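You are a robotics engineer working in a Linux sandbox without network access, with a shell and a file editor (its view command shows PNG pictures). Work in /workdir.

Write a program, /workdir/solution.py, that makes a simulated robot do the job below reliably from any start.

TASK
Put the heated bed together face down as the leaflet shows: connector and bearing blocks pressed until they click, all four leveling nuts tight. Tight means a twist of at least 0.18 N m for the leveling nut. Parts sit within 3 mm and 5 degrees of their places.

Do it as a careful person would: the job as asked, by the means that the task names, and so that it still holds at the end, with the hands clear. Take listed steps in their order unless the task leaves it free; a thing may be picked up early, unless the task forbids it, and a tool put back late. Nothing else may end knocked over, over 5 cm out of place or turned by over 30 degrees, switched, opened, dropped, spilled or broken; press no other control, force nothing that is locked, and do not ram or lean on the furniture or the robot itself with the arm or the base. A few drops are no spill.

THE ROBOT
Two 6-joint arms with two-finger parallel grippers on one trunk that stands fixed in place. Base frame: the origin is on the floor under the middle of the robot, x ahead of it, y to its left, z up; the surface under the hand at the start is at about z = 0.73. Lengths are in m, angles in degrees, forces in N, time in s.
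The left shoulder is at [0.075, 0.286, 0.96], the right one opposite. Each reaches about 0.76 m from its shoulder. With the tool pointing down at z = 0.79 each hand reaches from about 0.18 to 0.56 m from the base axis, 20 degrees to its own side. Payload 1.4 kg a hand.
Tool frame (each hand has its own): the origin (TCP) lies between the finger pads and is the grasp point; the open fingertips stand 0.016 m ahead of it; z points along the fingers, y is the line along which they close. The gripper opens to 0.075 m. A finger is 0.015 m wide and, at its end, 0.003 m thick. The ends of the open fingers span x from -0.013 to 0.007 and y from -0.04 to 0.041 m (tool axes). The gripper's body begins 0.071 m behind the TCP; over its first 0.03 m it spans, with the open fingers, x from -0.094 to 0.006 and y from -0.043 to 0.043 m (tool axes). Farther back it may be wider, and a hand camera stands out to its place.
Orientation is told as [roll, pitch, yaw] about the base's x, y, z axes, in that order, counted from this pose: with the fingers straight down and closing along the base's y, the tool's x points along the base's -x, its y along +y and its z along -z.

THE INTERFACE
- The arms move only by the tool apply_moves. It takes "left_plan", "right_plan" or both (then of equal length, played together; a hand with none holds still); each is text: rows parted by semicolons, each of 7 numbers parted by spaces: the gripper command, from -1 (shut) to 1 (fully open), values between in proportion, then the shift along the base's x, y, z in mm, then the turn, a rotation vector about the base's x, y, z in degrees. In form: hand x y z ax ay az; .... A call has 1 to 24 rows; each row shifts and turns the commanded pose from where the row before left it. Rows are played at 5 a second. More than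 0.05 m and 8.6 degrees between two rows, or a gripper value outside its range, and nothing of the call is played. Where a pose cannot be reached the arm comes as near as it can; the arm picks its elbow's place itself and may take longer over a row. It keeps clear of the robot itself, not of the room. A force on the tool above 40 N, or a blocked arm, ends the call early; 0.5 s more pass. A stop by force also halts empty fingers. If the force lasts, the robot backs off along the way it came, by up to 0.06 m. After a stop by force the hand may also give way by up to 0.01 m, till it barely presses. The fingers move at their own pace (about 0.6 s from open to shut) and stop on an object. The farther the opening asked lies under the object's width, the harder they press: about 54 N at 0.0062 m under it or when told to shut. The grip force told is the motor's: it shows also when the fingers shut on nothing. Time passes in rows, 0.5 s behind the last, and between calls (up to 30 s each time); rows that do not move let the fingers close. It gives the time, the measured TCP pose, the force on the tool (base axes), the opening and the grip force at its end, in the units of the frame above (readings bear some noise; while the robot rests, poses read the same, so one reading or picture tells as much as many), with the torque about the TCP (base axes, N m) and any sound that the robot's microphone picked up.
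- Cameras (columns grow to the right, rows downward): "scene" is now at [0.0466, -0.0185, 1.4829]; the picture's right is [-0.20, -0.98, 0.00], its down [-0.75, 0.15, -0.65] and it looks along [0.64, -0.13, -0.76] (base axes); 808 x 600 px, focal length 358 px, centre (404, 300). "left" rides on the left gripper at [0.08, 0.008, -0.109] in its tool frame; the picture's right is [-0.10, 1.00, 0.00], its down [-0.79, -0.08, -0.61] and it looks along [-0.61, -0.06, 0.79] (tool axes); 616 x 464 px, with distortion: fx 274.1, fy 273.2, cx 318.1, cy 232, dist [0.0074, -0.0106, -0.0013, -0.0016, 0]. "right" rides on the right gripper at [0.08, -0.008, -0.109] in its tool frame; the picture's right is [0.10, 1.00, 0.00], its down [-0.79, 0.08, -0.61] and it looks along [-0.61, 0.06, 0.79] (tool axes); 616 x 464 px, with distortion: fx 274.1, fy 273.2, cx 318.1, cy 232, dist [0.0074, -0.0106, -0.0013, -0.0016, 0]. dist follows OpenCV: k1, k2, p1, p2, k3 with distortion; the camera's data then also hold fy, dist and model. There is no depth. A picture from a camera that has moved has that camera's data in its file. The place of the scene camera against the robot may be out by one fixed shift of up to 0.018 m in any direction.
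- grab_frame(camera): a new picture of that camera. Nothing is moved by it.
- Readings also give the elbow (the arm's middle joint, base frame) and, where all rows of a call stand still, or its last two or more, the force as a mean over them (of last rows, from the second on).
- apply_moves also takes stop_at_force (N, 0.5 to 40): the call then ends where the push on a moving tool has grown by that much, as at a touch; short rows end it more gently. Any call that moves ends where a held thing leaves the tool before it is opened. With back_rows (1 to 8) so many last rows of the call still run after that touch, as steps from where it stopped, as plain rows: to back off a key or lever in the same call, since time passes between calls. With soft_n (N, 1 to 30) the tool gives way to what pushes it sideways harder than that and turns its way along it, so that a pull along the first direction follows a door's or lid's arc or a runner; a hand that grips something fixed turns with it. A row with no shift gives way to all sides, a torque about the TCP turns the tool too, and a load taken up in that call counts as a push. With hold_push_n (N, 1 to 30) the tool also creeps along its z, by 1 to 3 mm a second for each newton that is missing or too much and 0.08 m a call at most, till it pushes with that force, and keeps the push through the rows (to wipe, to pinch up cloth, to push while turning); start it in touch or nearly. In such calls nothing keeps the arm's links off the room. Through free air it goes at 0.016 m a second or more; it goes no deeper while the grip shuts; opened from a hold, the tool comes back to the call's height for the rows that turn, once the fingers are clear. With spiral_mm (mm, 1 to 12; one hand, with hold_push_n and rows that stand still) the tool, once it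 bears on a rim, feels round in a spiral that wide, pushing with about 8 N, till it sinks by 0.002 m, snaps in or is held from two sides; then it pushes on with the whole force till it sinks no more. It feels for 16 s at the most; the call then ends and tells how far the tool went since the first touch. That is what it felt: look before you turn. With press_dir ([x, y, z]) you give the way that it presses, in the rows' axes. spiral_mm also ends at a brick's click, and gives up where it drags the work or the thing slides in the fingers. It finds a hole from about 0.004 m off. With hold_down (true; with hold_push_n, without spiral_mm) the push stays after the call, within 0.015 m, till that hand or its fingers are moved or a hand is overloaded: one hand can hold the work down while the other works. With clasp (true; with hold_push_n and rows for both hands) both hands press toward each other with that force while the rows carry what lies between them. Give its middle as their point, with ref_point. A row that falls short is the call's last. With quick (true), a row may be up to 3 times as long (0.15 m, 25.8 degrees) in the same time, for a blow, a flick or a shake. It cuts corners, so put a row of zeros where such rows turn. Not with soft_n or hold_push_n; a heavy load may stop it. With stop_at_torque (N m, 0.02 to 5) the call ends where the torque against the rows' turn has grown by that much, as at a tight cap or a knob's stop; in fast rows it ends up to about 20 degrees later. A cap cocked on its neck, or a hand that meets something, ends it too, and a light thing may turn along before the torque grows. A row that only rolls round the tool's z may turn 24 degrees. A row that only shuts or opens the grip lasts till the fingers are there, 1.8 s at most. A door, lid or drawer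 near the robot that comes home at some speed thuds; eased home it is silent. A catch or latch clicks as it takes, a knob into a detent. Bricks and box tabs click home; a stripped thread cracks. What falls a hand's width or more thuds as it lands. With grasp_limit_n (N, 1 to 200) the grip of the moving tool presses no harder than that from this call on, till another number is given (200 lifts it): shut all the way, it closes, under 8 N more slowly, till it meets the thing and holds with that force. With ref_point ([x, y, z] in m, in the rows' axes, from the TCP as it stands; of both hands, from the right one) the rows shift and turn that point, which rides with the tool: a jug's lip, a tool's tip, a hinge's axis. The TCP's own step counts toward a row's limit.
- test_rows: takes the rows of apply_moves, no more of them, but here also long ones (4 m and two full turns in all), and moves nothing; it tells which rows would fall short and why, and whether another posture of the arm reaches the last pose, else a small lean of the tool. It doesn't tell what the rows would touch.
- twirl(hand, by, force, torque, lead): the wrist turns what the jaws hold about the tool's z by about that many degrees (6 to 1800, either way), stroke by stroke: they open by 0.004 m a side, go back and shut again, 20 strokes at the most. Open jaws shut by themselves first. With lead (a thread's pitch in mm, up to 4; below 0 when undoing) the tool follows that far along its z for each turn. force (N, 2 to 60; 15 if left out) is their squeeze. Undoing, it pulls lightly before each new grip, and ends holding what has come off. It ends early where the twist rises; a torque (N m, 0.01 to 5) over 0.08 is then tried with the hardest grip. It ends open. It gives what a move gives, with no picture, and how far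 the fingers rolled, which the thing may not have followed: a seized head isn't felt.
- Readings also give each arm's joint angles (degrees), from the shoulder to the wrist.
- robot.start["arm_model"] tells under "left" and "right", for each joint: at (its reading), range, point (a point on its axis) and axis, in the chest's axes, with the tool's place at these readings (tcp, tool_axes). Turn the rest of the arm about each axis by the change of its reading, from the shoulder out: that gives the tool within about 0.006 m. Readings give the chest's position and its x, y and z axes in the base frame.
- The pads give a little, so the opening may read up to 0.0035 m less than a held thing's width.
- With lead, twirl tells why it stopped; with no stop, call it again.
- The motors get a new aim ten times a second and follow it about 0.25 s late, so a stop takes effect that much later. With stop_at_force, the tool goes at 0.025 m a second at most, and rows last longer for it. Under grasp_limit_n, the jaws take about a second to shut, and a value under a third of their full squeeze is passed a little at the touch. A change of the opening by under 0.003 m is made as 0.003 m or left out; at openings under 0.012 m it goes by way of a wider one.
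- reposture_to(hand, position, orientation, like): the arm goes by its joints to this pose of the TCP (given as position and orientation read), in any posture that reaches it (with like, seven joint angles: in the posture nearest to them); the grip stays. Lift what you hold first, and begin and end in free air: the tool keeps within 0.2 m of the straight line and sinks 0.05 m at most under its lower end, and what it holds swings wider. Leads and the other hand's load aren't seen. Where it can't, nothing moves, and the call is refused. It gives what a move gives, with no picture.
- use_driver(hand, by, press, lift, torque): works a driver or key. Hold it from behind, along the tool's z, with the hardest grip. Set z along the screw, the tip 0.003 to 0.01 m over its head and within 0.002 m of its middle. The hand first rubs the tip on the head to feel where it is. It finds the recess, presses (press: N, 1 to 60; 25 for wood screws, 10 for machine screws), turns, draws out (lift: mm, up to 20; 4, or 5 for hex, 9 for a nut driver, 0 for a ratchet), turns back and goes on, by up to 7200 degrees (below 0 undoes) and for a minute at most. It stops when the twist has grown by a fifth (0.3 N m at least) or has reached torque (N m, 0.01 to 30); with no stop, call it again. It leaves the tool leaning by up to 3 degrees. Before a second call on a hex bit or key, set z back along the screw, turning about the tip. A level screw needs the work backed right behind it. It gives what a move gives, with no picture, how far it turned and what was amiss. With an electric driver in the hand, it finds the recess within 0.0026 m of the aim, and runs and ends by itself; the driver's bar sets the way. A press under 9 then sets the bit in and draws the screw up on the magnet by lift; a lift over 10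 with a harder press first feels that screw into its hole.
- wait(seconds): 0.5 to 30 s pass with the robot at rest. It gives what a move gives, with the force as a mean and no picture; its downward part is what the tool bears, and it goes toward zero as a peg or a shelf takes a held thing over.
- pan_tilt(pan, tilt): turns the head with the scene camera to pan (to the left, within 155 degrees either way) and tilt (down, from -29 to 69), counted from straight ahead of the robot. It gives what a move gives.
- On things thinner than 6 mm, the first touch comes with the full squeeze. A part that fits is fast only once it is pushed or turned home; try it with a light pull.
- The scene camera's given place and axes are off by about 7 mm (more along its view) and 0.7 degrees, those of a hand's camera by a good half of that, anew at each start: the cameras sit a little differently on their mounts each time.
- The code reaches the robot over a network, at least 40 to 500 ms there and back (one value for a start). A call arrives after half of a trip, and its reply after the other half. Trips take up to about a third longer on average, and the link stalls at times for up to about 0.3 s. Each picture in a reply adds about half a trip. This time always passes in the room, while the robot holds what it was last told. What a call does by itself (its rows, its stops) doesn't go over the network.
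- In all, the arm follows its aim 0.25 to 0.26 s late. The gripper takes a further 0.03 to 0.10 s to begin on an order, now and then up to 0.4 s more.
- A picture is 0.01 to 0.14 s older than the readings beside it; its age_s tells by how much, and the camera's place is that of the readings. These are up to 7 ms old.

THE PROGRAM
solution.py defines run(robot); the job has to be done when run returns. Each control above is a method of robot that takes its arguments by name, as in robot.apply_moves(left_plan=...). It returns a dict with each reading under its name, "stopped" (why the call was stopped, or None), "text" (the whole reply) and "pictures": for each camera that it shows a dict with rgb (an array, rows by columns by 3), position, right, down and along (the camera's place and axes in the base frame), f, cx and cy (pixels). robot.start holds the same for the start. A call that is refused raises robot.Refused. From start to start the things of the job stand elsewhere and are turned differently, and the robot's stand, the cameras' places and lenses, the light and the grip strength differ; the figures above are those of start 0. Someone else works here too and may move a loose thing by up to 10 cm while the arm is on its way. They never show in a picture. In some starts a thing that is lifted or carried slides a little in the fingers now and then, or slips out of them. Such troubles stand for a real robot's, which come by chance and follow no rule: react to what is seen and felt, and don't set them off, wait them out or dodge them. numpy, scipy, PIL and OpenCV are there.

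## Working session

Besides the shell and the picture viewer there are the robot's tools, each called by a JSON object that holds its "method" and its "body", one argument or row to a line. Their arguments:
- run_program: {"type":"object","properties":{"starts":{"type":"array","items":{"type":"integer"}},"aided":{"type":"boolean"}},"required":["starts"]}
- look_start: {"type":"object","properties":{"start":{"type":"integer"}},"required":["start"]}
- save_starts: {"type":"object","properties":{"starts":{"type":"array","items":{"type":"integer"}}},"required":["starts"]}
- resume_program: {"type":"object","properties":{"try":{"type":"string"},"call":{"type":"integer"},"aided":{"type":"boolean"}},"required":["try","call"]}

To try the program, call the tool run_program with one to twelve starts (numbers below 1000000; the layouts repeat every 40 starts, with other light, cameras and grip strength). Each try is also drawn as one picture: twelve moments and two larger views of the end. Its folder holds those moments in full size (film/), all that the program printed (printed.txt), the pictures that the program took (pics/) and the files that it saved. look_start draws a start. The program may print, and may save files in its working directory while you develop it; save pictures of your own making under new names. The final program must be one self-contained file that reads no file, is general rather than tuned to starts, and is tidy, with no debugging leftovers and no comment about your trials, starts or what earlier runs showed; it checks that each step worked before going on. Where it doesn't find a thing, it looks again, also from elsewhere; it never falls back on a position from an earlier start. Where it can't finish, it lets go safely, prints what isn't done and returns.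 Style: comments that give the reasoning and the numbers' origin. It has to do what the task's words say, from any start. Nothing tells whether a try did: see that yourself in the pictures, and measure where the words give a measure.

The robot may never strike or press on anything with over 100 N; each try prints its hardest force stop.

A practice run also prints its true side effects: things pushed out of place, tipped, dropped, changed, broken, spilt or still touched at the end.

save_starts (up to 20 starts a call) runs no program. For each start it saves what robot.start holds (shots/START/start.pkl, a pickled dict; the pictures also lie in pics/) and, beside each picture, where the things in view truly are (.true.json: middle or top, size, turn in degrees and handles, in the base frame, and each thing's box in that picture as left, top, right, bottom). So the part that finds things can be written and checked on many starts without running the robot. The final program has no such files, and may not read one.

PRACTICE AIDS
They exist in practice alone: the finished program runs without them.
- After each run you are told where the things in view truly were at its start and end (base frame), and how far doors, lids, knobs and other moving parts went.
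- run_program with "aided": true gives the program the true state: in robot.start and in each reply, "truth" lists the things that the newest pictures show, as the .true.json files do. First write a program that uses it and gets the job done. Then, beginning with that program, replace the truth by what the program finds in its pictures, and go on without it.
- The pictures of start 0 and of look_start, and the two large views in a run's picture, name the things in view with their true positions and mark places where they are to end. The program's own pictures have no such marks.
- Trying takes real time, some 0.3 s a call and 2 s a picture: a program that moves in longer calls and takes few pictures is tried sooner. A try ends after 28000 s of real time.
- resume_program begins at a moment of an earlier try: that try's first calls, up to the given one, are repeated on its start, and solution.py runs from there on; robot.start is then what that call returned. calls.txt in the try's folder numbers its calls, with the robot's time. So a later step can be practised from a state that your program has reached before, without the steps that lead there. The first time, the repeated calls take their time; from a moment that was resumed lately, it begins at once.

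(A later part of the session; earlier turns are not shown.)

```bash
cd /workdir; sed -n 285,375p runs/027_start4/log.txt | cut -c1-230
```

```text
   look 0.66 117  moved [0. 0. 0. 0. 0. 0.] #777 TRUE-mine [-2.   0.2  2. ] tilt 2 yaw 1
  try 1536.4 looks 3 miss [-0.1  0.   0.   0.1  0.  -0.9] height 3.45
   look 0.64 115 S moved [0. 0. 0. 0. 0. 0.] #780 TRUE-mine [-1.7  0.2  2.3] tilt 1 yaw 1
  at [ 0.4 -0.3  0.2  0.2  0.4 -1.6] read [ 0.3 -0.3 -0.2] [-2.4, -1.9, 2.5]
   depth fix -0.36 [-0.3 -0.   0.2]
  press 8 True [2.2, 1.3, 11.8] [ 0.1 -0.   0.3 -0.2 -0.   0.1] []
  press 15 True [0.0, 0.0, 17.6] [ 0.   0.1  0.4 -0.2 -0.   0.1] []
TEXT #783 1548.2 apply_moves ['heard: snap']
  press 22 True [0.2, 0.8, 24.0] [ 0.   0.2  0.7 -0.2 -0.2  0.2] ['snap']
  in place? bearing block 0.65 [-0.   0.1  0.6  0.7 -1.3 -0.5] 149 #787 TRUE-mine [-1.2 -0.   1.5] tilt 0 yaw -1
SAVED c09_787 call 787 cpu 100.21
===== 1492.2 leveling nut final cost 1.78 left from [479.8 -84.7 747.9] 0.19 to [479.7 105.7 773. ] 0.0 tilts 23.82 24.0 [-4.7  0.  20. ] 38.0 [-25.  38.  98.  18.  -3.   1.]
  take leveling nut 0.7 [ 1.9  3.4 -0.2  0.5  0.3  0. ] 0 open 66.0 room 13.99 gap [  4.7   3.3 -14.7   0.5   0.2   0.2] #792 TRUE-mine [-3.2 -3.8  0.4] tilt 0 yaw -0
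  take leveling nut 0.64 [-2.3 -2.5  0.   0.  -0.2 -0.1] 0 open 66.0 room 13.99 gap [-3.3 -2.   0.2  0.3  1.  -0.2] #799 TRUE-mine [-0.9 -1.3  0.3] tilt 0 yaw -0
  shut 36.9 38.0 32.9
   look 0.7 0  moved [-0.1  0.9 -0.1 -0.3  0.6  0.1] #803 TRUE-mine [-0.4 -1.   0.4] tilt 0 yaw -0
   look 0.91 129  moved [0. 0. 0. 0. 0. 0.] #806 TRUE-mine [ 0.1 -0.5  0.2] tilt 1 yaw -0
   look 0.88 126  moved [0. 0. 0. 0. 0. 0.] #811 TRUE-mine [ 0.6 -0.3 -0. ] tilt 2 yaw 0
  try 1596.3 looks 2 miss [-0.2  0.1  0.   0.3  0.2 -0.3] height 4.32
   look 0.83 134 S moved [0. 0. 0. 0. 0. 0.] #815 TRUE-mine [ 0.2 -0.5 -0.7] tilt 0 yaw 0
  at [-0.6  0.5  6.5  0.3  0.5 -1.3] read [-1.1  0.4  4.7] [-2.1, -0.2, 6.1]
   depth fix -1.43 [-1.   0.7  0.7]
   look 0.82 122  moved [0. 0. 0. 0. 0. 0.] #817 TRUE-mine [ 1.6 -1.4 -0.2] tilt 0 yaw -0
   look 0.82 126  moved [0. 0. 0. 0. 0. 0.] #821 TRUE-mine [ 2.  -1.8 -1.1] tilt 1 yaw -0
   look 0.84 122  moved [0. 0. 0. 0. 0. 0.] #824 TRUE-mine [ 1.5 -1.5 -1.5] tilt 1 yaw -0
  try 1618.7 looks 3 miss [-0.1  0.5  0.   0.1  0.6 -1.8] height 3.82
   look 0.82 128 S moved [0. 0. 0. 0. 0. 0.] #828 TRUE-mine [ 0.4 -0.9 -1.7] tilt 0 yaw -0
  at [ 1.1  1.  10.5 -0.   0.4 -2.7] read [0.9 1.5 8.5] [-2.6, 0.9, 5.3]
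   look 0.84 119  moved [0. 0. 0. 0. 0. 0.] #830 TRUE-mine [ 1.2 -0.8 -0.6] tilt 1 yaw -0
   look 0.84 126  moved [0. 0. 0. 0. 0. 0.] #834 TRUE-mine [ 0.8 -0.9 -0.5] tilt 1 yaw 0
   look 0.82 126  moved [0. 0. 0. 0. 0. 0.] #837 TRUE-mine [ 0.6 -0.7 -0.4] tilt 0 yaw -0
   look 0.84 123  moved [0. 0. 0. 0. 0. 0.] #839 TRUE-mine [ 0.8 -0.6 -0.2] tilt 0 yaw 0
  try 1643.1 looks 4 miss [ 0.3  0.6  0.  -0.4  0.5 -4.2] height 3.51
   look 0.79 128 S moved [0. 0. 0. 0. 0. 0.] #843 TRUE-mine [ 0.8 -1.2 -1.5] tilt 1 yaw -0
  at [ 2.8  1.5 10.3 -0.5  0.3 -4.8] read [ 3.  -0.1  8.5] [-3.2, 1.8, 6.3]
   look 0.8 127  moved [0. 0. 0. 0. 0. 0.] #845 TRUE-mine [ 1.2 -1.4 -1. ] tilt 1 yaw -0
   look 0.82 137  moved [0. 0. 0. 0. 0. 0.] #847 TRUE-mine [ 0.9 -0.8 -0.7] tilt 2 yaw -0
  try 1658.5 looks 2 miss [ 0.7 -0.2  0.  -1.2  1.3 -4.8] height 2.04
   look 0.85 138 S moved [0. 0. 0. 0. 0. 0.] #851 TRUE-mine [-0.  -1.1 -1.1] tilt 0 yaw -0
  at [-1.8  0.2  7.  -1.2  1.5 -5.7] read [-1.1 -1.1  5.8] [-3.4, 1.3, 5.2]
   look 0.88 128  moved [0. 0. 0. 0. 0. 0.] #853 TRUE-mine [ 1.1 -1.1 -1.2] tilt 0 yaw 0
   look 0.85 110  moved [0. 0. 0. 0. 0. 0.] #862 TRUE-mine [ 1.2 -1.  -0.5] tilt 2 yaw -0
   look 0.86 127  moved [0. 0. 0. 0. 0. 0.] #868 TRUE-mine [ 0.6 -1.  -0.5] tilt 1 yaw 0
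   look 0.88 120  moved [0. 0. 0. 0. 0. 0.] #869 TRUE-mine [ 0.6 -1.2 -0.5] tilt 1 yaw 0
  try 1692.4 looks 4 miss [-0.1 -0.1  0.  -1.2  1.6 -5.2] height 5.83
   look 0.8 134 S moved [0. 0. 0. 0. 0. 0.] #873 TRUE-mine [ 0.3 -0.7 -1.4] tilt 0 yaw 0
  at [ 1.8  1.7 10.2 -1.4  1.6 -6.1] read [1.4 0.4 8.6] [-2.8, 0.1, 5.9]
   look 0.82 135  moved [0. 0. 0. 0. 0. 0.] #875 TRUE-mine [ 0.1 -0.4  0.1] tilt 1 yaw 0
   look 0.84 122  moved [0. 0. 0. 0. 0. 0.] #881 TRUE-mine [ 0.6 -0.3 -0.7] tilt 2 yaw 0
  try 1714.6 looks 2 miss [-0.3 -0.2  0.  -1.4 -0.3 -0.3] height 5.04
   look 0.78 128 S moved [0. 0. 0. 0. 0. 0.] #885 TRUE-mine [ 0.9 -0.8 -0.5] tilt 2 yaw 0
  at [ 1.9 -0.9 10.3 -1.5 -0.5 -1. ] read [ 1.4 -2.4  8.3] [-1.6, 0.5, 6.0]
   look 0.81 120  moved [0. 0. 0. 0. 0. 0.] #887 TRUE-mine [ 2.  -1.  -0.6] tilt 1 yaw -0
   look 0.8 124  moved [0. 0. 0. 0. 0. 0.] #889 TRUE-mine [ 1.2 -1.5 -0.6] tilt 1 yaw -0
   look 0.89 123  moved [-0.1  0.1  0.1  0.5  0.8 -0. ] #892 TRUE-mine [ 0.8 -1.1 -0.1] tilt 1 yaw -0
   look 0.86 127  moved [0. 0. 0. 0. 0. 0.] #894 TRUE-mine [ 0.9 -0.6 -0.1] tilt 1 yaw -0
  try 1735.8 looks 4 miss [ 0.3 -0.7  0.  -0.5  1.2 -3.7] height 3.42
   look 0.86 142 S moved [0. 0. 0. 0. 0. 0.] #898 TRUE-mine [ 0.9 -0.4 -0.7] tilt 0 yaw -0
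  at [-1.4  0.2  6.6 -0.7  1.5 -4.5] read [-1.  -0.7  5.8] [-1.1, 0.1, 5.4]
   look 0.87 142  moved [0. 0. 0. 0. 0. 0.] #900 TRUE-mine [ 1.  -0.5 -1. ] tilt 0 yaw -0
   look 0.85 139  moved [0. 0. 0. 0. 0. 0.] #904 TRUE-mine [ 1.1 -0.7 -0.5] tilt 1 yaw -0
   look 0.85 135  moved [0. 0. 0. 0. 0. 0.] #906 TRUE-mine [ 0.8 -1.  -0.3] tilt 1 yaw -0
  try 1756.4 looks 3 miss [-0.  -0.1  0.  -0.8  1.  -6.8] height 4.57
   look 0.85 129 S moved [0. 0. 0. 0. 0. 0.] #910 TRUE-mine [ 0.7 -0.5 -0.7] tilt 0 yaw -0
  at [-1.3  0.3  6.5 -0.8  1.4 -7.7] read [-1.6 -0.3  5.3] [-0.7, 1.7, 5.1]
   look 0.87 134  moved [0. 0. 0. 0. 0. 0.] #912 TRUE-mine [ 0.9 -0.5 -1.2] tilt 0 yaw -0
   look 0.82 140  moved [0. 0. 0. 0. 0. 0.] #919 TRUE-mine [ 0.7 -0.8 -0.3] tilt 2 yaw 0
   look 0.85 146  moved [0. 0. 0. 0. 0. 0.] #921 TRUE-mine [ 0.5 -0.8 -1.2] tilt 2 yaw -0
  try 1781.5 looks 3 miss [  0.2   0.    0.   -0.4   1.1 -10.8] height 4.53
   look 0.82 137 S moved [0. 0. 0. 0. 0. 0.] #925 TRUE-mine [ 1.  -0.2 -1.2] tilt 1 yaw 0
  at [  4.4   1.1  10.   -0.7   0.6 -12.1] read [4.  1.1 8.5] [-1.7, 0.6, 5.6]
   look 0.83 156  moved [0. 0. 0. 0. 0. 0.] #927 TRUE-mine [ 0.2 -0.5 -0.6] tilt 0 yaw 0
   look 0.88 122  moved [0. 0. 0. 0. 0. 0.] #933 TRUE-mine [ 1.1 -0.4 -0.7] tilt 2 yaw -0
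   look 0.9 121  moved [0. 0. 0. 0. 0. 0.] #938 TRUE-mine [ 0.8 -0.8 -0.7] tilt 2 yaw 0
   look 0.92 130  moved [0. 0. 0. 0. 0. 0.] #940 TRUE-mine [ 1.2  0.  -0.8] tilt 2 yaw 0
  try 1812.0 looks 4 miss [-0.  -0.1  0.  -0.2  0.  -3.1] height 5.06
   look 0.81 131 S moved [-0.2  0.   0.5 -0.2  1.4  0. ] #944 TRUE-mine [ 1.3 -1.8 -1.1] tilt 0 yaw -0
  at [-2.   0.6  6.9 -0.1  1.5 -4.5] read [-3.1  0.   5.7] [-1.4, -0.8, 4.9]
   look 0.81 127  moved [0. 0. 0. 0. 0. 0.] #946 TRUE-mine [ 2.5 -2.7 -1.2] tilt 0 yaw -0
   look 0.84 None  moved [-0.   0.2  0.3  2.   0.2 -0.1] #954 TRUE-mine [ 426. -113.  705.] tilt 0 yaw 0
TROUBLE the left hand does not reach [0.4 0.1 1.1] @ do do mount put_on fit_nut start_on line_up lift straight reach 1836.0 assemble do
TEXT #970 1871.8 apply_moves ['stopped in row 10 (left hand): the force on the tool passed its limit at 236 N (the readings are from after the stop); the commanded pose is now the measured one']
TROUBLE the left arm was stopped on its way: stopped in row 10 (left hand): the force on the tool passed its limit at 236 N (the readings are from after the stop); the commanded pose is now the measured one 1871.8 assemble take_st
TROUBLE the bed plate is not to be seen 1893.0 assemble take_stock check_plate spot_plate
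TROUBLE the bed plate is not to be seen 1920.0 assemble take_stock check_plate spot_plate
TROUBLE the bed plate is not to be seen 1947.4 assemble take_stock check_plate spot_plate
TROUBLE the bed plate is not to be seen 1974.8 assemble take_stock check_plate spot_plate
TROUBLE the bed plate is not to be seen 2002.3 assemble take_stock check_plate spot_plate
END 1054 2012.9 cpu 148.6
```

```bash
cd /workdir; grep -n "=====\|TROUBLE\|SKIP\|TEXT\|spanner\|SAVED" runs/027_start8/log.txt | cut -c1-200
```

```text
25:SAVED c00_126 call 126 cpu 17.19
26:===== 246.3 strain relief final cost 2.38 left from [367.6 244.7 747.5] 0.68 to [477.9  98.4 748. ] 0.0 tilts 5.33 6.0 [22.  21.8 19.4] 16.9 [-25.  68.  48.  61.  -0.  29.]
58:SAVED c01_188 call 188 cpu 21.01
59:===== 327.3 connector  cost 11.47 left from [409.  306.2 746.9] 89.88 to [380. 335. 748.] 90.0 tilts 12.12 12.0 [ -0.  -13.7  11.6] 18.0 [ 10.  30. 121.  29.   9.  80.]
67:===== 368.4 connector  cost 8.07 left from [380.7 344.2 747.1] 89.94 to [379.3 -93.7 742.5] 6.0 tilts 35.94 48.0 [ -0.  -13.4  21.9] 18.0 [-48.  41. 115. -22. -11.  -7.]
76:===== 411.0 connector final cost 2.02 left from [377.7 -90.  751.4] 0.24 to [485.8  39.5 746. ] 0.0 tilts 18.19 18.0 [-0.  -4.2 27.8] 18.0 [-32.  55.  71.  41.   7.  34.]
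101:TEXT #275 471.1 apply_moves ['heard: snap']
104:SAVED c02_279 call 279 cpu 32.01
105:===== 475.7 short spacer final cost 1.44 left from [407.1 441.2 736.4] 0.26 to [476.5 100.1 753. ] 0.0 tilts 11.93 12.0 [-2.4  0.  18.7] 16.0 [-26.  52.  78.  41.  -6. -15.]
107:TROUBLE the short spacer is no longer where it was @ do do mount take 482.9 assemble do
117:SAVED c02_315 call 315 cpu 35.22
118:===== 543.4 short spacer final cost 1.46 left from [463.2 466.4 736.4] 0.28 to [476.3  99.8 753. ] 0.0 tilts 12.25 12.0 [-2.4  0.  18.7] 16.0 [-26.  52.  78.  40.  -6. -15.]
133:SAVED c03_338 call 338 cpu 36.92
134:===== 522.2 tall spacer final cost 1.31 right from [299.6 156.7 750. ] 0.16 to [482.3 -10.5 748. ] 0.0 tilts 23.89 24.0 [-3.7  0.  20.2] 16.0 [35. 52. 80. 27. -3. -6.]
149:SAVED c04_374 call 374 cpu 39.09
150:===== 623.4 tall spacer final cost 1.17 right from [263.7 105.7 738.4] 0.1 to [372.9 -15.4 748. ] 0.0 tilts 17.95 18.0 [-2.8  0.  20.6] 16.0 [ 42.  39. 102.  24.  -0.   1.]
165:SAVED c05_404 call 404 cpu 41.37
166:===== 579.2 tall spacer final cost 1.19 left from [337.2 191.2 750.2] 0.38 to [366.1  94.8 748. ] 0.0 tilts 12.37 12.0 [-1.9  0.  20.8] 16.0 [-33.  35. 110.  26.   1.  22.]
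181:SAVED c06_437 call 437 cpu 43.54
182:===== 703.1 carriage final cost 1.07 left from [508.4 271.  754.7] 0.24 to [425.3  42.  766. ] 0.0 tilts 12.16 12.0 [-1.9  0.  11.8] 44.0 [-36.  48.  83.  43. -12. -50.]
194:SAVED c07_458 call 458 cpu 46.38
195:===== 665.0 bearing block final cost 1.35 right from [564.2 -50.1 754.2] 0.29 to [423.1  63.9 768. ] 0.0 tilts 24.11 24.0 [-0.  -3.7 22.2] 26.0 [ 48.  53.  71.  41. -19. -46.]
217:TEXT #505 800.8 apply_moves ['heard: snap']
219:TEXT #506 801.5 apply_moves ['stopped in row 1 (right hand): the arm was blocked; the commanded pose is now the measured one']
221:SAVED c08_509 call 509 cpu 52.69
222:===== 804.7 bearing block final cost 1.32 right from [ 360.2 -201.6  753.4] 0.48 to [424.7  21.8 768. ] 0.0 tilts 17.95 18.0 [-0.  -2.8 22.6] 26.0 [ 42.  51.  75.  43. -14. -42.]
235:TEXT #536 840.1 apply_moves ['heard: snap']
238:SAVED c09_540 call 540 cpu 55.83
239:===== 844.6 leveling nut final cost 2.0 right from [ 515.2 -109.2  747.6] 0.28 to [475.3 100.9 773. ] 0.0 tilts 30.14 30.0 [-5.7  0.  19.5] 38.0 [44. 59. 61. 33.  0. -1.]
253:  spanner left 2.68 tilt 17.0 az 85.0 -85.0
280:TEXT #698 1159.6 apply_moves ['stopped in row 24 (left hand): the torque grew by the amount asked; the commanded pose is now the measured one']
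294:SAVED c10_725 call 725 cpu 71.54
295:===== 894.2 leveling nut final cost 1.59 right from [ 302.4 -116.8  747.8] 0.04 to [483.2 -15.4 773. ] 0.0 tilts 12.0 12.0 [-2.4  0.  18.9] 38.0 [34. 62. 53. 56. -3. -8.]
362:TROUBLE the leveling nut does not go on @ do do mount put_on fit_nut start_on 1401.7 assemble do
368:SAVED c10_896 call 896 cpu 98.93
369:===== 1455.5 leveling nut final cost 2.55 left from [ 294.5 -117.9  744.5] 41.51 to [480.4 -19.6 773. ] 0.0 tilts 10.86 36.0 [-5.3  0.  15. ] 38.0 [-38.  45.  92.   9.   1.   6.]
382:  spanner right 3.17 tilt 17.0 az 75.0 -75.0
413:TEXT #1088 1838.9 apply_moves ['stopped in row 8 (right hand): the torque grew by the amount asked; the commanded pose is now the measured one']
429:SAVED c11_1121 call 1121 cpu 113.32
430:===== 1877.1 leveling nut final cost 1.2 right from [ 506.  -256.9  747.9] 0.08 to [375.5 -18.3 773. ] 0.0 tilts 12.04 12.0 [-2.4  0.  18.9] 38.0 [42. 41. 92. 38.  1. 13.]
497:  spanner right 2.52 tilt 12.0 az 95.0 -85.0
520:TEXT #1399 2364.1 apply_moves ['stopped in row 3 (right hand): the torque grew by the amount asked; the commanded pose is now the measured one']
587:TEXT #1488 2472.7 apply_moves ['stopped in row 4 (right hand): the torque grew by the amount asked; the commanded pose is now the measured one']
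606:SAVED c12_1521 call 1521 cpu 149.05
607:===== 2509.5 leveling nut final cost 1.37 right from [ 596.6 -251.7  748.6] 0.15 to [372.9  89.7 773. ] 0.0 tilts 24.0 24.0 [-4.7  0.  18.2] 38.0 [51. 47. 84. 29.  1.  2.]
618:  spanner left 2.51 tilt 12.0 az 95.0 -85.0
641:TEXT #1660 2803.9 apply_moves ['stopped in row 2 (left hand): the torque grew by the amount asked; the commanded pose is now the measured one']
708:TEXT #1753 2916.9 apply_moves ['stopped in row 7 (left hand): the torque grew by the amount asked; the commanded pose is now the measured one']
```

```bash
cd /workdir; for s in 8 39 33 4 21; do echo "--- $s"; grep "^=====\|^  at \|depth fix\|heard" runs/027_start$s/log.txt | awk '/^=====/{print $2,$3,$4,$5; next} {print}' | cut -c1-110 | awk '/leveling/{f=1} f' ; done
```

```text
--- 8
844.6 leveling nut final
  at [ 1.6 -0.   4.5 -0.2  0.9  0.6] read [ 0.7 -1.1  3.9] [-1.9, -2.2, 3.4]
   depth fix -1.34 [-0.7 -1.   0.6]
894.2 leveling nut final
  at [-0.6 -0.2  6.4 -0.1  2.6 -1.6] read [-1.3  0.1  5.6] [-0.5, 0.2, 4.7]
   depth fix -1.56 [-1.  -0.6  1.1]
  at [ 1.3 -0.4 10.4  0.3  0.4 -0.8] read [ 0.2 -0.  10.1] [-2.1, -0.9, 5.2]
  at [ 3.   0.1 10.4  0.4  0.3 -2.4] read [ 2.   0.4 10.1] [-2.5, -1.9, 4.0]
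  at [-1.6 -0.1  7.  -0.2  3.2 -3.6] read [-2.1 -0.6  6.9] [-3.7, -2.6, 3.4]
  at [ 3.   1.3 10.4  0.4  0.5 -1.9] read [2.1 1.4 9.8] [-3.3, -1.4, 4.1]
  at [ 2.4 -1.4 10.3 -0.8  0.8 -2.3] read [ 1.7 -2.1 10.1] [-1.9, -1.3, 4.6]
  at [ 0.7  1.4 10.2  0.1  0.5 -0.9] read [-0.1  1.7  9.7] [-2.4, -1.7, 5.2]
  at [ 0.8 -1.7 10.3 -1.2  0.6 -1.5] read [ 0.2 -2.2  9.8] [-2.9, -1.5, 4.9]
  at [ 4.8  0.2 10.1 -0.6 -0.2 -6.2] read [ 4.3 -0.2  9.8] [-1.1, -1.0, 4.7]
  at [-1.7 -0.2  7.  -0.9  2.5 -8.3] read [-2.5 -0.3  6.4] [-2.8, -1.5, 4.3]
  at [ 2.3  0.1 10.5 -0.2  1.5  2.3] read [ 1.8  0.6 10. ] [-2.7, -0.7, 5.1]
1455.5 leveling nut final
  at [-1.2  0.4  5.6  0.2  0.5  0.5] read [-1.3  0.8  5. ] [-2.5, 2.5, 3.3]
   depth fix 0.95 [ 0.7 -0.5 -0.4]
1877.1 leveling nut final
  at [ 0.8  0.3  6.1  0.4  1.4 -0.5] read [0.4 0.4 4.7] [-1.7, -1.1, 4.6]
   depth fix -1.77 [-0.6 -1.2  1.2]
  at [-0.8  0.2  7.4  0.4  1.9 -2.8] read [-0.3  0.1  5.9] [-1.4, -0.8, 5.3]
  at [ 2.2 -0.2  9.4 -0.2  3.2 -2.2] read [2.4 0.4 8.9] [-1.4, -1.4, 7.0]
  at [-0.7  0.1  7.3  0.   1.6  1.3] read [-1.4  0.1  6. ] [-0.8, -0.6, 4.7]
  at [ 2.2  1.1 10.3  0.1  1.   0.3] read [2.2 0.7 9.1] [-1.9, -1.9, 7.8]
  at [ 1.2 -2.4  9.2 -1.2  0.7  2.7] read [ 1.  -2.2  9.1] [-1.1, -1.1, 6.3]
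  at [-0.8  0.2  7.2 -0.3  1.6 -0.2] read [-1.2  1.4  6. ] [-2.3, -1.2, 4.9]
  at [-0.7  0.2  6.9 -1.   0.7 -0.7] read [-1.7 -1.2  5.3] [-2.0, -1.9, 5.5]
  at [ 4.8  0.6  9.   0.5  0.2 -1.8] read [4.1 0.7 8.8] [-0.2, -1.3, 6.8]
  at [-0.3  0.   5.3 -1.   0.8 -1. ] read [-1.5 -0.1  6. ] [-2.9, -2.4, 4.1]
   depth fix 0.21 [ 0.1  0.2 -0.1]
2509.5 leveling nut final
  at [0.9 0.2 4.9 0.2 0.5 0.5] read [-0.6  0.   4.7] [-1.7, -2.4, 4.2]
   depth fix -0.71 [-0.3 -0.6  0.3]
--- 39
921.6 leveling nut final
  at [ 0.6  0.1  4.9 -0.5  0.2 -0.1] read [ 0.2 -0.6  4.3] [-3.2, 1.7, 2.4]
   depth fix -0.51 [-0.3  0.3  0.3]
1484.3 leveling nut final
  at [0.3 0.2 4.9 0.2 1.  1.2] read [ 0.5 -0.1  4.7] [-2.1, 2.7, 3.3]
   depth fix -0.22 [-0.2  0.1  0.1]
1923.1 leveling nut final
  at [ 0.6  0.5  4.4  0.6  0.7 -2. ] read [-0.8  0.1  4.2] [-2.5, 0.2, 5.6]
   depth fix -0.57 [-0.3 -0.3  0.4]
2344.2 leveling nut final
  at [-0.4  0.2  5.6  0.3  1.7 -1.4] read [-1.5  0.4  5. ] [-3.0, -1.7, 4.2]
   depth fix 0.33 [ 0.1  0.2 -0.2]
--- 33
1252.7 leveling nut final
  at [ 0.7  0.2  4.8  0.9  1.6 -2.7] read [0.1 0.1 4.1] [-2.2, 1.1, 2.1]
   depth fix -0.66 [-0.3  0.3  0.5]
1181.6 leveling nut final
  at [ 0.   0.2  5.4 -0.4  1.9  0.1] read [-0.6 -0.4  4.6] [-4.0, -4.2, 2.4]
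   depth fix -0.0 [-0. -0.  0.]
1695.7 leveling nut final
  at [ 3.7 -1.2  8.1  0.2  2.4 -4.6] read [ 3.  -1.7  7.9] [-1.6, -2.0, 3.1]
   depth fix -0.27 [-0.2 -0.1  0.2]
  at [ 0.9 -0.4  4.8  0.4  3.5 -4.3] read [-0.6 -1.2  4.7] [-1.7, -0.3, 4.1]
   depth fix -0.79 [-0.5 -0.3  0.6]
2525.2 leveling nut final
  at [ 0.5 -0.1  4.9 -0.9  0.9 -1. ] read [-0.9 -0.8  4.9] [-3.2, -1.3, 4.8]
   depth fix -0.41 [-0.3 -0.2  0.2]
--- 4
aside leveling nut 2.56
356.1 strain relief cost
415.1 strain relief final
  at [-0.7  0.8 19.5  0.3 -0.7  0.6] read [-1.   1.1 19.6] [-2.0, 1.2, 1.1]
   depth fix 0.69 [ 0.5 -0.  -0.5]
  at [ 0.9  0.3  0.1  0.9 -0.6 -0.3] read [ 0.7  1.2 -0.6] [0.1, -0.8, 2.0]
   depth fix -0.81 [-0.6  0.   0.6]
485.6 connector cost 11.56
536.7 connector cost 8.97
656.1 connector cost 9.57
719.1 connector final cost
809.5 connector cost 9.44
878.1 connector final cost
  at [ 3.6  3.   9.3  8.3 -7.3 -0.8] read [3.9 2.  8.1] [-2.1, 0.7, 3.8]
  at [ 0.4 -0.5  7.7  7.8 -6.3 -0.9] read [-1.  -1.9  5.9] [3.5, -2.1, 3.1]
  at [-0.2 -0.5  7.4  7.9 -6.2 -1.2] read [-2.6 -3.7  4.6] [3.7, -3.4, 5.4]
  at [-0.1 -0.5  7.   7.9 -6.1 -1.4] read [-3.1 -4.2  3. ] [2.4, -3.1, 8.1]
  at [-0.1 -0.5  7.   7.9 -6.1 -1.4] read [-3.1 -4.2  3. ] [2.4, -3.1, 8.1]
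  at [ 0.  -0.4  6.  -0.2 -0.1 -1.3] read [-0.9 -3.3  4.1] [-3.0, 0.8, 4.7]
TEXT #465 957.0 apply_moves ['heard: snap']
962.3 short spacer final
  at [-0.  -0.5 13.6 -1.1 -0.4 -0.6] read [-1.1 -0.7 12.6] [-2.7, 1.1, 0.8]
   depth fix 0.05 [ 0. -0. -0.]
1004.3 tall spacer final
  at [ 0.2 -0.1 20.9 -0.5  2.4 -3.1] read [-0.6  0.3 20. ] [-1.4, 0.0, 1.8]
   depth fix -0.17 [-0.1  0.1  0.1]
  at [ 0.6  0.1 12.6 -0.4  2.1 -3.1] read [-0.1  0.5 11.7] [-0.4, 0.3, 1.2]
1051.8 tall spacer final
  at [-0.1  0.7 19.1  0.1  1.3 -2.2] read [-0.6  0.6 18.4] [0.2, 0.7, 1.1]
   depth fix 0.06 [ 0. -0. -0.]
  at [ 1.   0.   8.2 -0.5  2.1 -2.2] read [0.6 0.1 7.5] [-0.1, 0.5, 1.9]
1095.9 tall spacer cost
1149.9 tall spacer final
  at [-0.6 -0.6 19.9 -0.7  0.5 -0.1] read [-0.5 -0.7 19.6] [-0.3, -0.2, 1.9]
   depth fix 0.58 [ 0.3 -0.3 -0.4]
  at [-0.1 -0.6  5.3 -0.7  0.5 -0.1] read [ 1.1 -0.3  6.5] [-0.3, -0.5, 2.2]
1209.3 carriage final cost
  at [ 0.1 -0.8  0.8 -0.8 -0.6 -0.4] read [-0.5 -1.5  0.8] [0.0, -0.8, 0.0]
   depth fix -0.09 [0.  0.1 0.1]
1164.2 bearing block cost
1308.5 bearing block cost
1367.6 bearing block final
  at [ 0.1 -0.1  0.5 -0.6  0.  -1.2] read [-0.3 -0.6  0.1] [-2.6, 0.8, 1.3]
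   depth fix -0.12 [0.  0.1 0.1]
TEXT #717 1415.8 apply_moves ['heard: snap']
1421.2 bearing block cost
1476.4 bearing block final
  at [ 0.4 -0.3  0.2  0.2  0.4 -1.6] read [ 0.3 -0.3 -0.2] [-2.4, -1.9, 2.5]
   depth fix -0.36 [-0.3 -0.   0.2]
TEXT #783 1548.2 apply_moves ['heard: snap']
1492.2 leveling nut final
  at [-0.6  0.5  6.5  0.3  0.5 -1.3] read [-1.1  0.4  4.7] [-2.1, -0.2, 6.1]
   depth fix -1.43 [-1.   0.7  0.7]
  at [ 1.1  1.  10.5 -0.   0.4 -2.7] read [0.9 1.5 8.5] [-2.6, 0.9, 5.3]
  at [ 2.8  1.5 10.3 -0.5  0.3 -4.8] read [ 3.  -0.1  8.5] [-3.2, 1.8, 6.3]
  at [-1.8  0.2  7.  -1.2  1.5 -5.7] read [-1.1 -1.1  5.8] [-3.4, 1.3, 5.2]
  at [ 1.8  1.7 10.2 -1.4  1.6 -6.1] read [1.4 0.4 8.6] [-2.8, 0.1, 5.9]
  at [ 1.9 -0.9 10.3 -1.5 -0.5 -1. ] read [ 1.4 -2.4  8.3] [-1.6, 0.5, 6.0]
  at [-1.4  0.2  6.6 -0.7  1.5 -4.5] read [-1.  -0.7  5.8] [-1.1, 0.1, 5.4]
  at [-1.3  0.3  6.5 -0.8  1.4 -7.7] read [-1.6 -0.3  5.3] [-0.7, 1.7, 5.1]
  at [  4.4   1.1  10.   -0.7   0.6 -12.1] read [4.  1.1 8.5] [-1.7, 0.6, 5.6]
  at [-2.   0.6  6.9 -0.1  1.5 -4.5] read [-3.1  0.   5.7] [-1.4, -0.8, 4.9]
--- 21
```

```bash
cd /workdir; sed -n 253,294p runs/027_start8/log.txt | cut -c1-190; echo ...; sed -n 497,605p runs/027_start8/log.txt | cut -c1-150 | awk 'NR<32 || NR%4==0 || NR>85'
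```

```text
  spanner left 2.68 tilt 17.0 az 85.0 -85.0
  nut 900.4 0.8 47 [ 0.1  0.6  5.  -0.7 -0.2 -0. ] gap [ -4.5   0.5 -13.6] #574 TRUE-mine [-1.   1.1  5.8] tilt 0 yaw 0
  nut 916.8 0.75 49 [-0.   0.1  5.5 -1.5  0.3 -0. ] gap [ 1.2 -2.5  6.1] #588 TRUE-mine [-1.   1.1  5.8] tilt 0 yaw 0
  stroke True -0.59 [-3.4, 1.3, 0.7] [0.1, 0.05, 0.06]
  nut 938.3 0.75 47 [ 0.3  0.3  4.7 -0.5  0.3 -0. ] gap [-4.4 -0.9 -2.6] #598 TRUE-mine [-0.   0.1  5.8] tilt 0 yaw 0
  stroke True -0.06 [-4.5, 1.8, -0.2] [0.07, -0.05, 0.01]
  nut 958.5 0.79 49 [-0.   0.2  4.7 -1.4  0.7 -0. ] gap [-4.2  0.3 -0.2] #608 TRUE-mine [-0.   0.1  4.8] tilt 0 yaw -0
  stroke True -0.39 [-4.2, 1.4, -0.1] [0.04, -0.11, 0.01]
  nut 978.4 0.8 48 [ 0.1 -0.1  4.6 -1.3  0.9  0. ] gap [-4.9 -0.6 -1.3] #616 TRUE-mine [-0.   0.1  4.8] tilt 0 yaw 0
  stroke True -0.26 [-4.1, 1.2, 0.3] [0.12, 0.05, 0.08]
  nut 996.1 0.81 49 [-0.   0.   4.1 -1.1  0.6  0. ] gap [-4.7  0.3 -0.5] #624 TRUE-mine [-0.  -0.9  3.8] tilt 0 yaw -0
  stroke True -0.33 [-3.5, 1.0, -0.1] [0.09, 0.05, 0.04]
  nut 1015.1 0.81 49 [ 0.2  0.1  3.6 -1.   0.8 -0. ] gap [-4.3 -0.6 -1.6] #633 TRUE-mine [-0.   1.   3.8] tilt 0 yaw 0
  stroke True -0.24 [-5.0, 1.1, 1.1] [0.06, -0.1, 0.06]
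  nut 1035.2 0.81 43 [-0.1  0.3  3.2 -1.   1.1 -0. ] gap [-5.1 -1.3 -0.5] #641 TRUE-mine [-0.   0.   3.8] tilt 0 yaw -0
  stroke True -0.15 [-5.1, 1.9, 0.6] [-0.06, -0.33, 0.03]
  nut 1055.1 0.77 48 [ 0.1  0.3  2.7 -1.2  0.2 -0. ] gap [-3.8  1.2 -0.5] #650 TRUE-mine [-0.   0.   2.8] tilt 0 yaw 0
  stroke True -0.1 [-4.3, 2.3, 0.5] [0.1, 0.1, 0.02]
  nut 1072.8 0.82 46 [-0.   0.1  2.6 -1.4  0.5  0. ] gap [-5.8 -0.9  0.2] #658 TRUE-mine [-0.  -1.   2.8] tilt 0 yaw -0
  stroke True -0.14 [-5.1, 1.6, 1.6] [0.01, -0.22, 0.06]
  nut 1091.9 0.79 45 [ 0.1  0.2  2.  -0.9  0.4 -0. ] gap [-4.6  0.9 -0.2] #667 TRUE-mine [-1.   1.   2.8] tilt 0 yaw 0
  stroke True -0.37 [-5.4, 2.1, 1.7] [0.05, -0.2, 0.07]
  nut 1109.6 0.82 46 [-0.1  0.1  1.9 -1.1  0.6 -0. ] gap [-4.8 -0.2 -0.8] #675 TRUE-mine [-0.  -0.   1.8] tilt 0 yaw 0
  stroke True -0.19 [-4.1, 1.6, 1.2] [0.13, 0.05, 0.03]
  nut 1127.4 0.81 46 [-0.2  0.2  1.4 -1.1  1.1 -0. ] gap [-4.7 -0.9  1. ] #683 TRUE-mine [ 0.  -0.   1.8] tilt 0 yaw -0
  stroke True 0.08 [-3.7, 1.6, 0.6] [0.15, 0.11, 0.02]
  nut 1147.4 0.81 45 [-0.1  0.2  1.  -1.2  0.7 -0. ] gap [-4.4 -0.5  0.2] #693 TRUE-mine [-0.  -1.   1.8] tilt 0 yaw 0
TEXT #698 1159.6 apply_moves ['stopped in row 24 (left hand): the torque grew by the amount asked; the commanded pose is now the measured one']
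  stroke False 6.98 [0.1, -0.1, 0.9] [-0.03, 0.0, -0.04]
  nut 1172.6 0.81 58 [ 0.3  0.4  0.3 -0.4  0.2 -0. ] gap [ -0.1  -1.2 -15.3] #705 TRUE-mine [-1.   1.   0.8] tilt 0 yaw -0
  nut 1177.5 0.76 55 [ 0.3  0.2  0.4 -0.2  0.3 -0. ] gap [1.2 1.2 0.8] #710 TRUE-mine [-1.   1.   0.8] tilt 0 yaw -0
  twist 6.0 -4.14 [0.9, -2.6, 14.5] [0.05, -0.17, 0.27] 0.04
  twist 8.0 -6.26 [1.1, -2.0, 14.6] [0.08, -0.07, 0.21] 0.04
  twist 10.0 -8.26 [0.7, -1.4, 14.5] [0.17, 0.0, 0.25] 0.04
  twist 12.0 -9.91 [-0.2, -1.7, 14.6] [0.09, -0.26, 0.28] 0.04
  twist 14.0 -11.73 [-0.4, -0.7, 14.9] [0.04, -0.24, 0.31] 0.04
  twist 16.0 -13.83 [0.8, -2.1, 15.3] [-0.04, -0.26, 0.33] 0.04
  twist 18.0 -15.85 [1.4, -2.4, 14.4] [0.25, 0.23, 0.33] 0.04
  twist 20.0 -17.6 [0.5, -2.6, 13.7] [0.16, -0.02, 0.35] 0.04
  twist 22.0 -19.52 [0.8, -2.0, 14.1] [0.14, 0.1, 0.33] 0.04
  twist 24.0 -21.1 [-0.7, -0.6, 12.9] [-0.17, -0.42, 0.36] 0.04
SAVED c10_725 call 725 cpu 71.54
...
  spanner right 2.52 tilt 12.0 az 95.0 -85.0
  nut 2137.3 0.72 112 [ 0.2  0.2  4.9  0.5 -0.7 -0. ] gap [  2.1  -2.8 -15.7] #1305 TRUE-mine [-0.   0.   5.8] tilt 0 yaw -0
  nut 2148.2 0.75 100 [ 0.3  0.2  5.1 -0.2 -0.3 -0. ] gap [1.2 1.8 3.5] #1315 TRUE-mine [-0.   0.   5.8] tilt 0 yaw 0
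  stroke True 0.5 [-2.0, -3.5, 1.7] [0.09, -0.11, 0.06]
  nut 2166.8 0.73 107 [ 0.1  0.1  4.8  0.2 -0.4 -0. ] gap [ 0.8  1.7 -0. ] #1323 TRUE-mine [-0.   0.   5.8] tilt 0 yaw -0
  stroke True 0.65 [0.2, -1.6, 0.7] [-0.19, 0.18, 0.06]
  nut 2187.3 0.73 104 [ 0.3 -0.   4.7 -0.1 -0.5  0. ] gap [0.2 1.4 0. ] #1331 TRUE-mine [-0.   0.   4.8] tilt 0 yaw -0
  stroke True 0.46 [-0.9, -2.3, -0.2] [-0.2, 0.17, 0.08]
  nut 2207.7 0.73 109 [ 0.2  0.1  4.   0.2 -0.2 -0. ] gap [0.3 2.  0.2] #1338 TRUE-mine [-0.   0.   4.8] tilt 0 yaw -0
  stroke True 0.75 [-2.7, -3.4, 0.1] [0.03, 0.01, 0.05]
  nut 2228.6 0.73 105 [ 0.2 -0.1  3.8 -0.7 -0.6 -0. ] gap [0.1 0.8 0.9] #1346 TRUE-mine [-1.   0.   3.8] tilt 0 yaw -0
  stroke True 0.71 [-0.7, -1.9, 0.8] [-0.2, 0.15, 0.06]
  nut 2248.4 0.72 104 [ 0.3  0.   3.3  0.1 -0.6  0. ] gap [0.7 1.4 0.2] #1353 TRUE-mine [-0.   0.   3.8] tilt 0 yaw -0
  stroke True 0.44 [-1.3, -1.5, 0.6] [-0.16, 0.18, 0.07]
  nut 2268.4 0.74 100 [ 0.2  0.1  2.8  0.3 -0.1 -0. ] gap [1.7 2.4 0.4] #1360 TRUE-mine [-0.   0.   3.8] tilt 0 yaw -0
  stroke True 0.44 [-1.9, -2.8, 0.7] [-0.06, -0.09, 0.03]
  nut 2290.8 0.73 105 [ 0.1  0.1  2.3  0.2 -0.4  0. ] gap [0.8 4.2 1.9] #1369 TRUE-mine [-0.   0.   2.8] tilt 0 yaw -0
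  stroke True 0.6 [-1.1, -1.0, 0.9] [-0.15, 0.11, 0.04]
  nut 2313.7 0.72 102 [ 0.4  0.1  2.  -0.1 -0.3 -0. ] gap [0.5 2.4 0.9] #1378 TRUE-mine [-0.1 -1.   2.8] tilt 0 yaw -0
  stroke True 0.54 [-0.5, -2.7, 0.5] [-0.09, 0.08, 0.03]
  nut 2335.5 0.72 97 [ 0.3  0.   1.6  0.5 -0.2 -0. ] gap [0.6 2.2 0.9] #1386 TRUE-mine [ 0.9 -1.   1.8] tilt 0 yaw -0
  stroke True 0.5 [-1.6, -2.2, 1.1] [-0.06, 0.04, 0.05]
  nut 2357.6 0.72 104 [ 0.3 -0.   1.4 -0.4 -1.  -0. ] gap [0.  2.9 1.6] #1394 TRUE-mine [ 0.9 -1.   1.8] tilt 0 yaw -0
TEXT #1399 2364.1 apply_moves ['stopped in row 3 (right hand): the torque grew by the amount asked; the commanded pose is now the measured one']
  stroke False 176.84 [0.5, 0.4, 1.1] [-0.28, 0.38, -0.06]
  nut 2371.1 0.72 106 [ 0.3  0.2  1.1  0.3 -0.3 -0. ] gap [  1.7   2.3 -14.1] #1405 TRUE-mine [0.9 0.  1.8] tilt 0 yaw -0
  nut 2377.8 0.7 100 [ 0.2  0.2  1.2  0.  -0.2  0. ] gap [ 1.1 -2.  -0.1] #1411 TRUE-mine [0.9 0.  1.8] tilt 0 yaw -0
  twist 6.0 -4.53 [1.5, -0.1, 15.2] [0.14, 0.0, 0.1] 0.06
  twist 8.0 -6.57 [-0.3, -1.1, 13.8] [0.23, -0.19, 0.07] 0.06
  twist 10.0 -8.8 [0.1, -1.3, 15.4] [0.24, -0.19, 0.06] 0.06
  twist 12.0 -10.66 [1.1, -0.5, 15.2] [0.1, -0.1, 0.1] 0.06
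  twist 14.0 -12.65 [1.0, -1.3, 14.0] [0.18, -0.07, 0.04] 0.06
  twist 22.0 -20.74 [0.1, -2.2, 12.9] [0.31, -0.3, 0.11] 0.06
  twist 30.0 -28.67 [0.7, -0.1, 15.4] [0.19, -0.21, 0.09] 0.06
  twist 38.0 -36.7 [0.2, -1.4, 13.1] [0.03, 0.02, 0.05] 0.06
  twist 46.0 -44.51 [0.6, -1.6, 13.9] [0.22, -0.28, 0.09] 0.06
  twist 54.0 -52.45 [1.0, -0.7, 16.2] [-0.04, -0.06, 0.05] 0.06
  twist 62.0 -60.39 [1.6, 0.4, 14.5] [0.02, 0.07, 0.02] 0.06
  twist 70.0 -68.28 [-0.5, -1.1, 12.2] [0.04, -0.37, 0.05] 0.06
  twist 78.0 -76.31 [-0.2, 0.0, 12.9] [-0.01, -0.32, 0.03] 0.06
  twist 86.0 -84.23 [0.7, -0.7, 13.7] [0.01, -0.17, 0.07] 0.06
  twist 94.0 -91.93 [0.0, -0.2, 12.7] [-0.04, -0.19, 0.07] 0.06
  twist 102.0 -99.89 [-1.2, -1.6, 13.1] [-0.03, -0.15, 0.03] 0.06
  twist 110.0 -108.05 [0.4, -0.8, 15.0] [0.01, -0.12, 0.03] 0.06
  twist 118.0 -115.77 [-0.2, -1.4, 14.2] [-0.04, -0.14, 0.04] 0.06
  twist 122.0 -120.03 [0.1, -1.1, 14.6] [-0.02, -0.11, 0.07] 0.06
  twist 124.0 -121.77 [0.1, -0.8, 14.4] [-0.1, -0.16, 0.04] 0.06
  nut 2446.2 0.72 109 [ 0.1  0.   0.9 -0.2 -0.6 -0. ] gap [-0.7  4.3 -0.4] #1477 TRUE-mine [-0.1 -1.   1.8] tilt 0 yaw -0
  stroke True 1.02 [-2.6, -4.0, 0.0] [0.18, -0.16, 0.12]
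  nut 2468.0 0.71 107 [ 0.4  0.   0.6 -0.3 -0.7 -0. ] gap [ 0.6  0.8 -1.8] #1485 TRUE-mine [-0.1  0.   0.8] tilt 0 yaw -0
TEXT #1488 2472.7 apply_moves ['stopped in row 4 (right hand): the torque grew by the amount asked; the commanded pose is now the measured one']
  stroke False 167.08 [0.3, 0.9, -0.8] [-0.04, 0.06, -0.13]
  nut 2480.0 0.73 108 [-0.1  0.1  0.2  0.4 -0.5 -0. ] gap [  0.9   1.2 -14. ] #1494 TRUE-mine [-0.1  0.   0.8] tilt 0 yaw -0
  nut 2485.2 0.7 104 [-0.1  0.2  0.5  0.2 -0.1  0. ] gap [1.3 0.  0.8] #1499 TRUE-mine [-0.1  0.   0.8] tilt 0 yaw -0
  twist 6.0 -4.0 [1.4, -0.9, 15.3] [0.29, -0.01, 0.19] 0.06
  twist 8.0 -6.43 [1.1, -0.3, 15.8] [0.25, -0.06, 0.2] 0.06
  twist 10.0 -8.17 [0.8, -0.9, 14.7] [0.26, -0.05, 0.19] 0.06
  twist 12.0 -10.25 [1.9, -0.6, 15.4] [0.2, 0.04, 0.2] 0.06
  twist 14.0 -11.91 [0.9, -0.3, 14.3] [0.29, -0.08, 0.21] 0.06
  twist 16.0 -13.86 [2.0, -0.7, 15.8] [0.35, -0.14, 0.23] 0.06
  twist 18.0 -15.61 [1.7, -0.7, 14.0] [0.25, -0.08, 0.23] 0.06
  twist 20.0 -17.71 [0.9, -1.6, 15.3] [0.31, -0.13, 0.27] 0.06
  twist 22.0 -19.39 [0.6, -0.4, 13.8] [0.24, -0.16, 0.28] 0.06
  twist 24.0 -21.47 [0.9, -0.4, 14.3] [0.29, -0.11, 0.29] 0.06
  twist 26.0 -23.38 [1.6, -1.3, 16.2] [0.1, 0.02, 0.3] 0.06
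  twist 28.0 -25.18 [0.4, -2.5, 12.2] [0.26, -0.19, 0.36] 0.06
  twist 30.0 -27.32 [1.1, -1.1, 15.8] [0.08, 0.03, 0.3] 0.06
  twist 32.0 -28.89 [0.9, -1.2, 13.9] [0.25, -0.13, 0.38] 0.06
  twist 34.0 -31.15 [0.6, -1.9, 15.2] [0.18, -0.11, 0.39] 0.06
```

```bash
cd /workdir; for s in 8 21 39 33 4; do echo "--- $s"; ls -l --time-style=+%H:%M:%S runs/027_start$s/*.pkl | awk '{print $6,$7}' | sed 's#runs/027_start[0-9]*/##' | tr '\n' ' '; echo; ls -l --time-style=+%H:%M:%S runs/027_start$s/log.txt runs/027_start$s/calls.txt | awk '{print $6,$7}'; done; head -c 600 runs/027_start8/calls.txt; ls runs/027_start8; du -sh runs; df -h /workdir | tail -1
```

```text
--- 8
14:23:45 c00_126.pkl 14:25:47 c01_188.pkl 14:28:49 c02_279.pkl 14:29:48 c02_315.pkl 14:30:31 c03_338.pkl 14:31:27 c04_374.pkl 14:32:05 c05_404.pkl 14:32:46 c06_437.pkl 14:33:17 c07_458.pkl 14:35:50 c08_509.pkl 14:36:42 c09_540.pkl 14:46:42 c10_725.pkl 14:55:00 c10_896.pkl 15:09:23 c11_1121.pkl 15:42:10 c12_1521.pkl 16:00:42 looks.pkl 
00:00:00 runs/027_start8/calls.txt
16:01:32 runs/027_start8/log.txt
--- 21
14:23:44 c00_126.pkl 14:24:56 c01_165.pkl 14:27:01 c02_236.pkl 14:28:11 c03_266.pkl 14:29:03 c04_295.pkl 14:29:52 c05_323.pkl 14:31:36 c06_373.pkl 14:48:36 c06_725.pkl 14:51:26 c06_798.pkl 14:54:36 c06_873.pkl 14:32:14 c07_402.pkl 14:54:36 looks.pkl 
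00:00:00 runs/027_start21/calls.txt
14:54:36 runs/027_start21/log.txt
--- 39
14:24:55 c00_149.pkl 14:26:05 c01_191.pkl 14:27:49 c01_245.pkl 14:30:16 c02_308.pkl 14:31:10 c03_339.pkl 14:31:53 c04_369.pkl 14:32:57 c05_405.pkl 14:34:34 c05_458.pkl 14:35:30 c06_486.pkl 14:36:46 c07_529.pkl 14:37:42 c08_560.pkl 14:38:42 c09_593.pkl 14:55:28 c10_866.pkl 15:13:48 c11_1112.pkl 15:34:21 c12_1355.pkl 15:45:19 looks.pkl 
00:00:00 runs/027_start39/calls.txt
15:45:54 runs/027_start39/log.txt
--- 33
14:25:27 c00_153.pkl 14:26:34 c01_187.pkl 14:29:04 c02_252.pkl 14:30:29 c03_285.pkl 14:31:23 c04_312.pkl 14:32:21 c05_343.pkl 14:33:05 c06_372.pkl 14:34:10 c07_401.pkl 14:35:40 c08_433.pkl 14:38:06 c08_508.pkl 14:42:11 c08_609.pkl 14:44:01 c09_654.pkl 14:56:34 c10_826.pkl 15:13:25 c11_1023.pkl 15:33:21 c12_1246.pkl 15:47:46 looks.pkl 
00:00:00 runs/027_start33/calls.txt
15:48:38 runs/027_start33/log.txt
--- 4
14:25:13 c00_155.pkl 14:27:39 c01_233.pkl 14:30:27 c01_312.pkl 14:32:39 c01_395.pkl 14:35:30 c02_469.pkl 14:36:19 c03_494.pkl 14:37:06 c04_524.pkl 14:38:02 c05_551.pkl 14:40:13 c06_610.pkl 14:41:12 c07_636.pkl 14:44:30 c08_721.pkl 14:45:19 c08_749.pkl 14:46:48 c09_787.pkl 14:56:40 looks.pkl 
00:00:00 runs/027_start4/calls.txt
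15:03:02 runs/027_start4/log.txt
1 1.2 s pan_tilt
2 3.7 s apply_moves
3 5.4 s apply_moves
4 5.4 s grab_frame
5 10.0 s apply_moves
6 10.0 s grab_frame
7 13.3 s apply_moves
8 13.4 s grab_frame
9 17.1 s apply_moves
10 17.1 s grab_frame
11 20.2 s apply_moves
12 20.3 s grab_frame
13 24.6 s apply_moves
14 24.6 s grab_frame
15 28.1 s apply_moves
16 28.2 s grab_frame
17 31.0 s apply_moves
18 31.1 s grab_frame
19 36.6 s apply_moves
20 37.7 s apply_moves
21 37.8 s grab_frame
22 40.5 s apply_moves
23 40.5 s grab_frame
24 45.6 s apply_moves
25 49.8 s apply_moves
26 49.8 s grab_frame
27 54.6 s apply_moves
28 54.6 s grab_frame
29 57.7 s apc00_126.pkl
c01_188.pkl
c02_279.pkl
c02_315.pkl
c03_338.pkl
c04_374.pkl
c05_404.pkl
c06_437.pkl
c07_458.pkl
c08_509.pkl
c09_540.pkl
c10_725.pkl
c10_896.pkl
c11_1121.pkl
c12_1521.pkl
calls.txt
film
film.png
gauge.txt
glides.txt
log.txt
looks.pkl
pics
printed.txt
pulses.txt
s
solution.py
3.2G	runs
/dev/vda        252G  5.0G   77G   7% /
```

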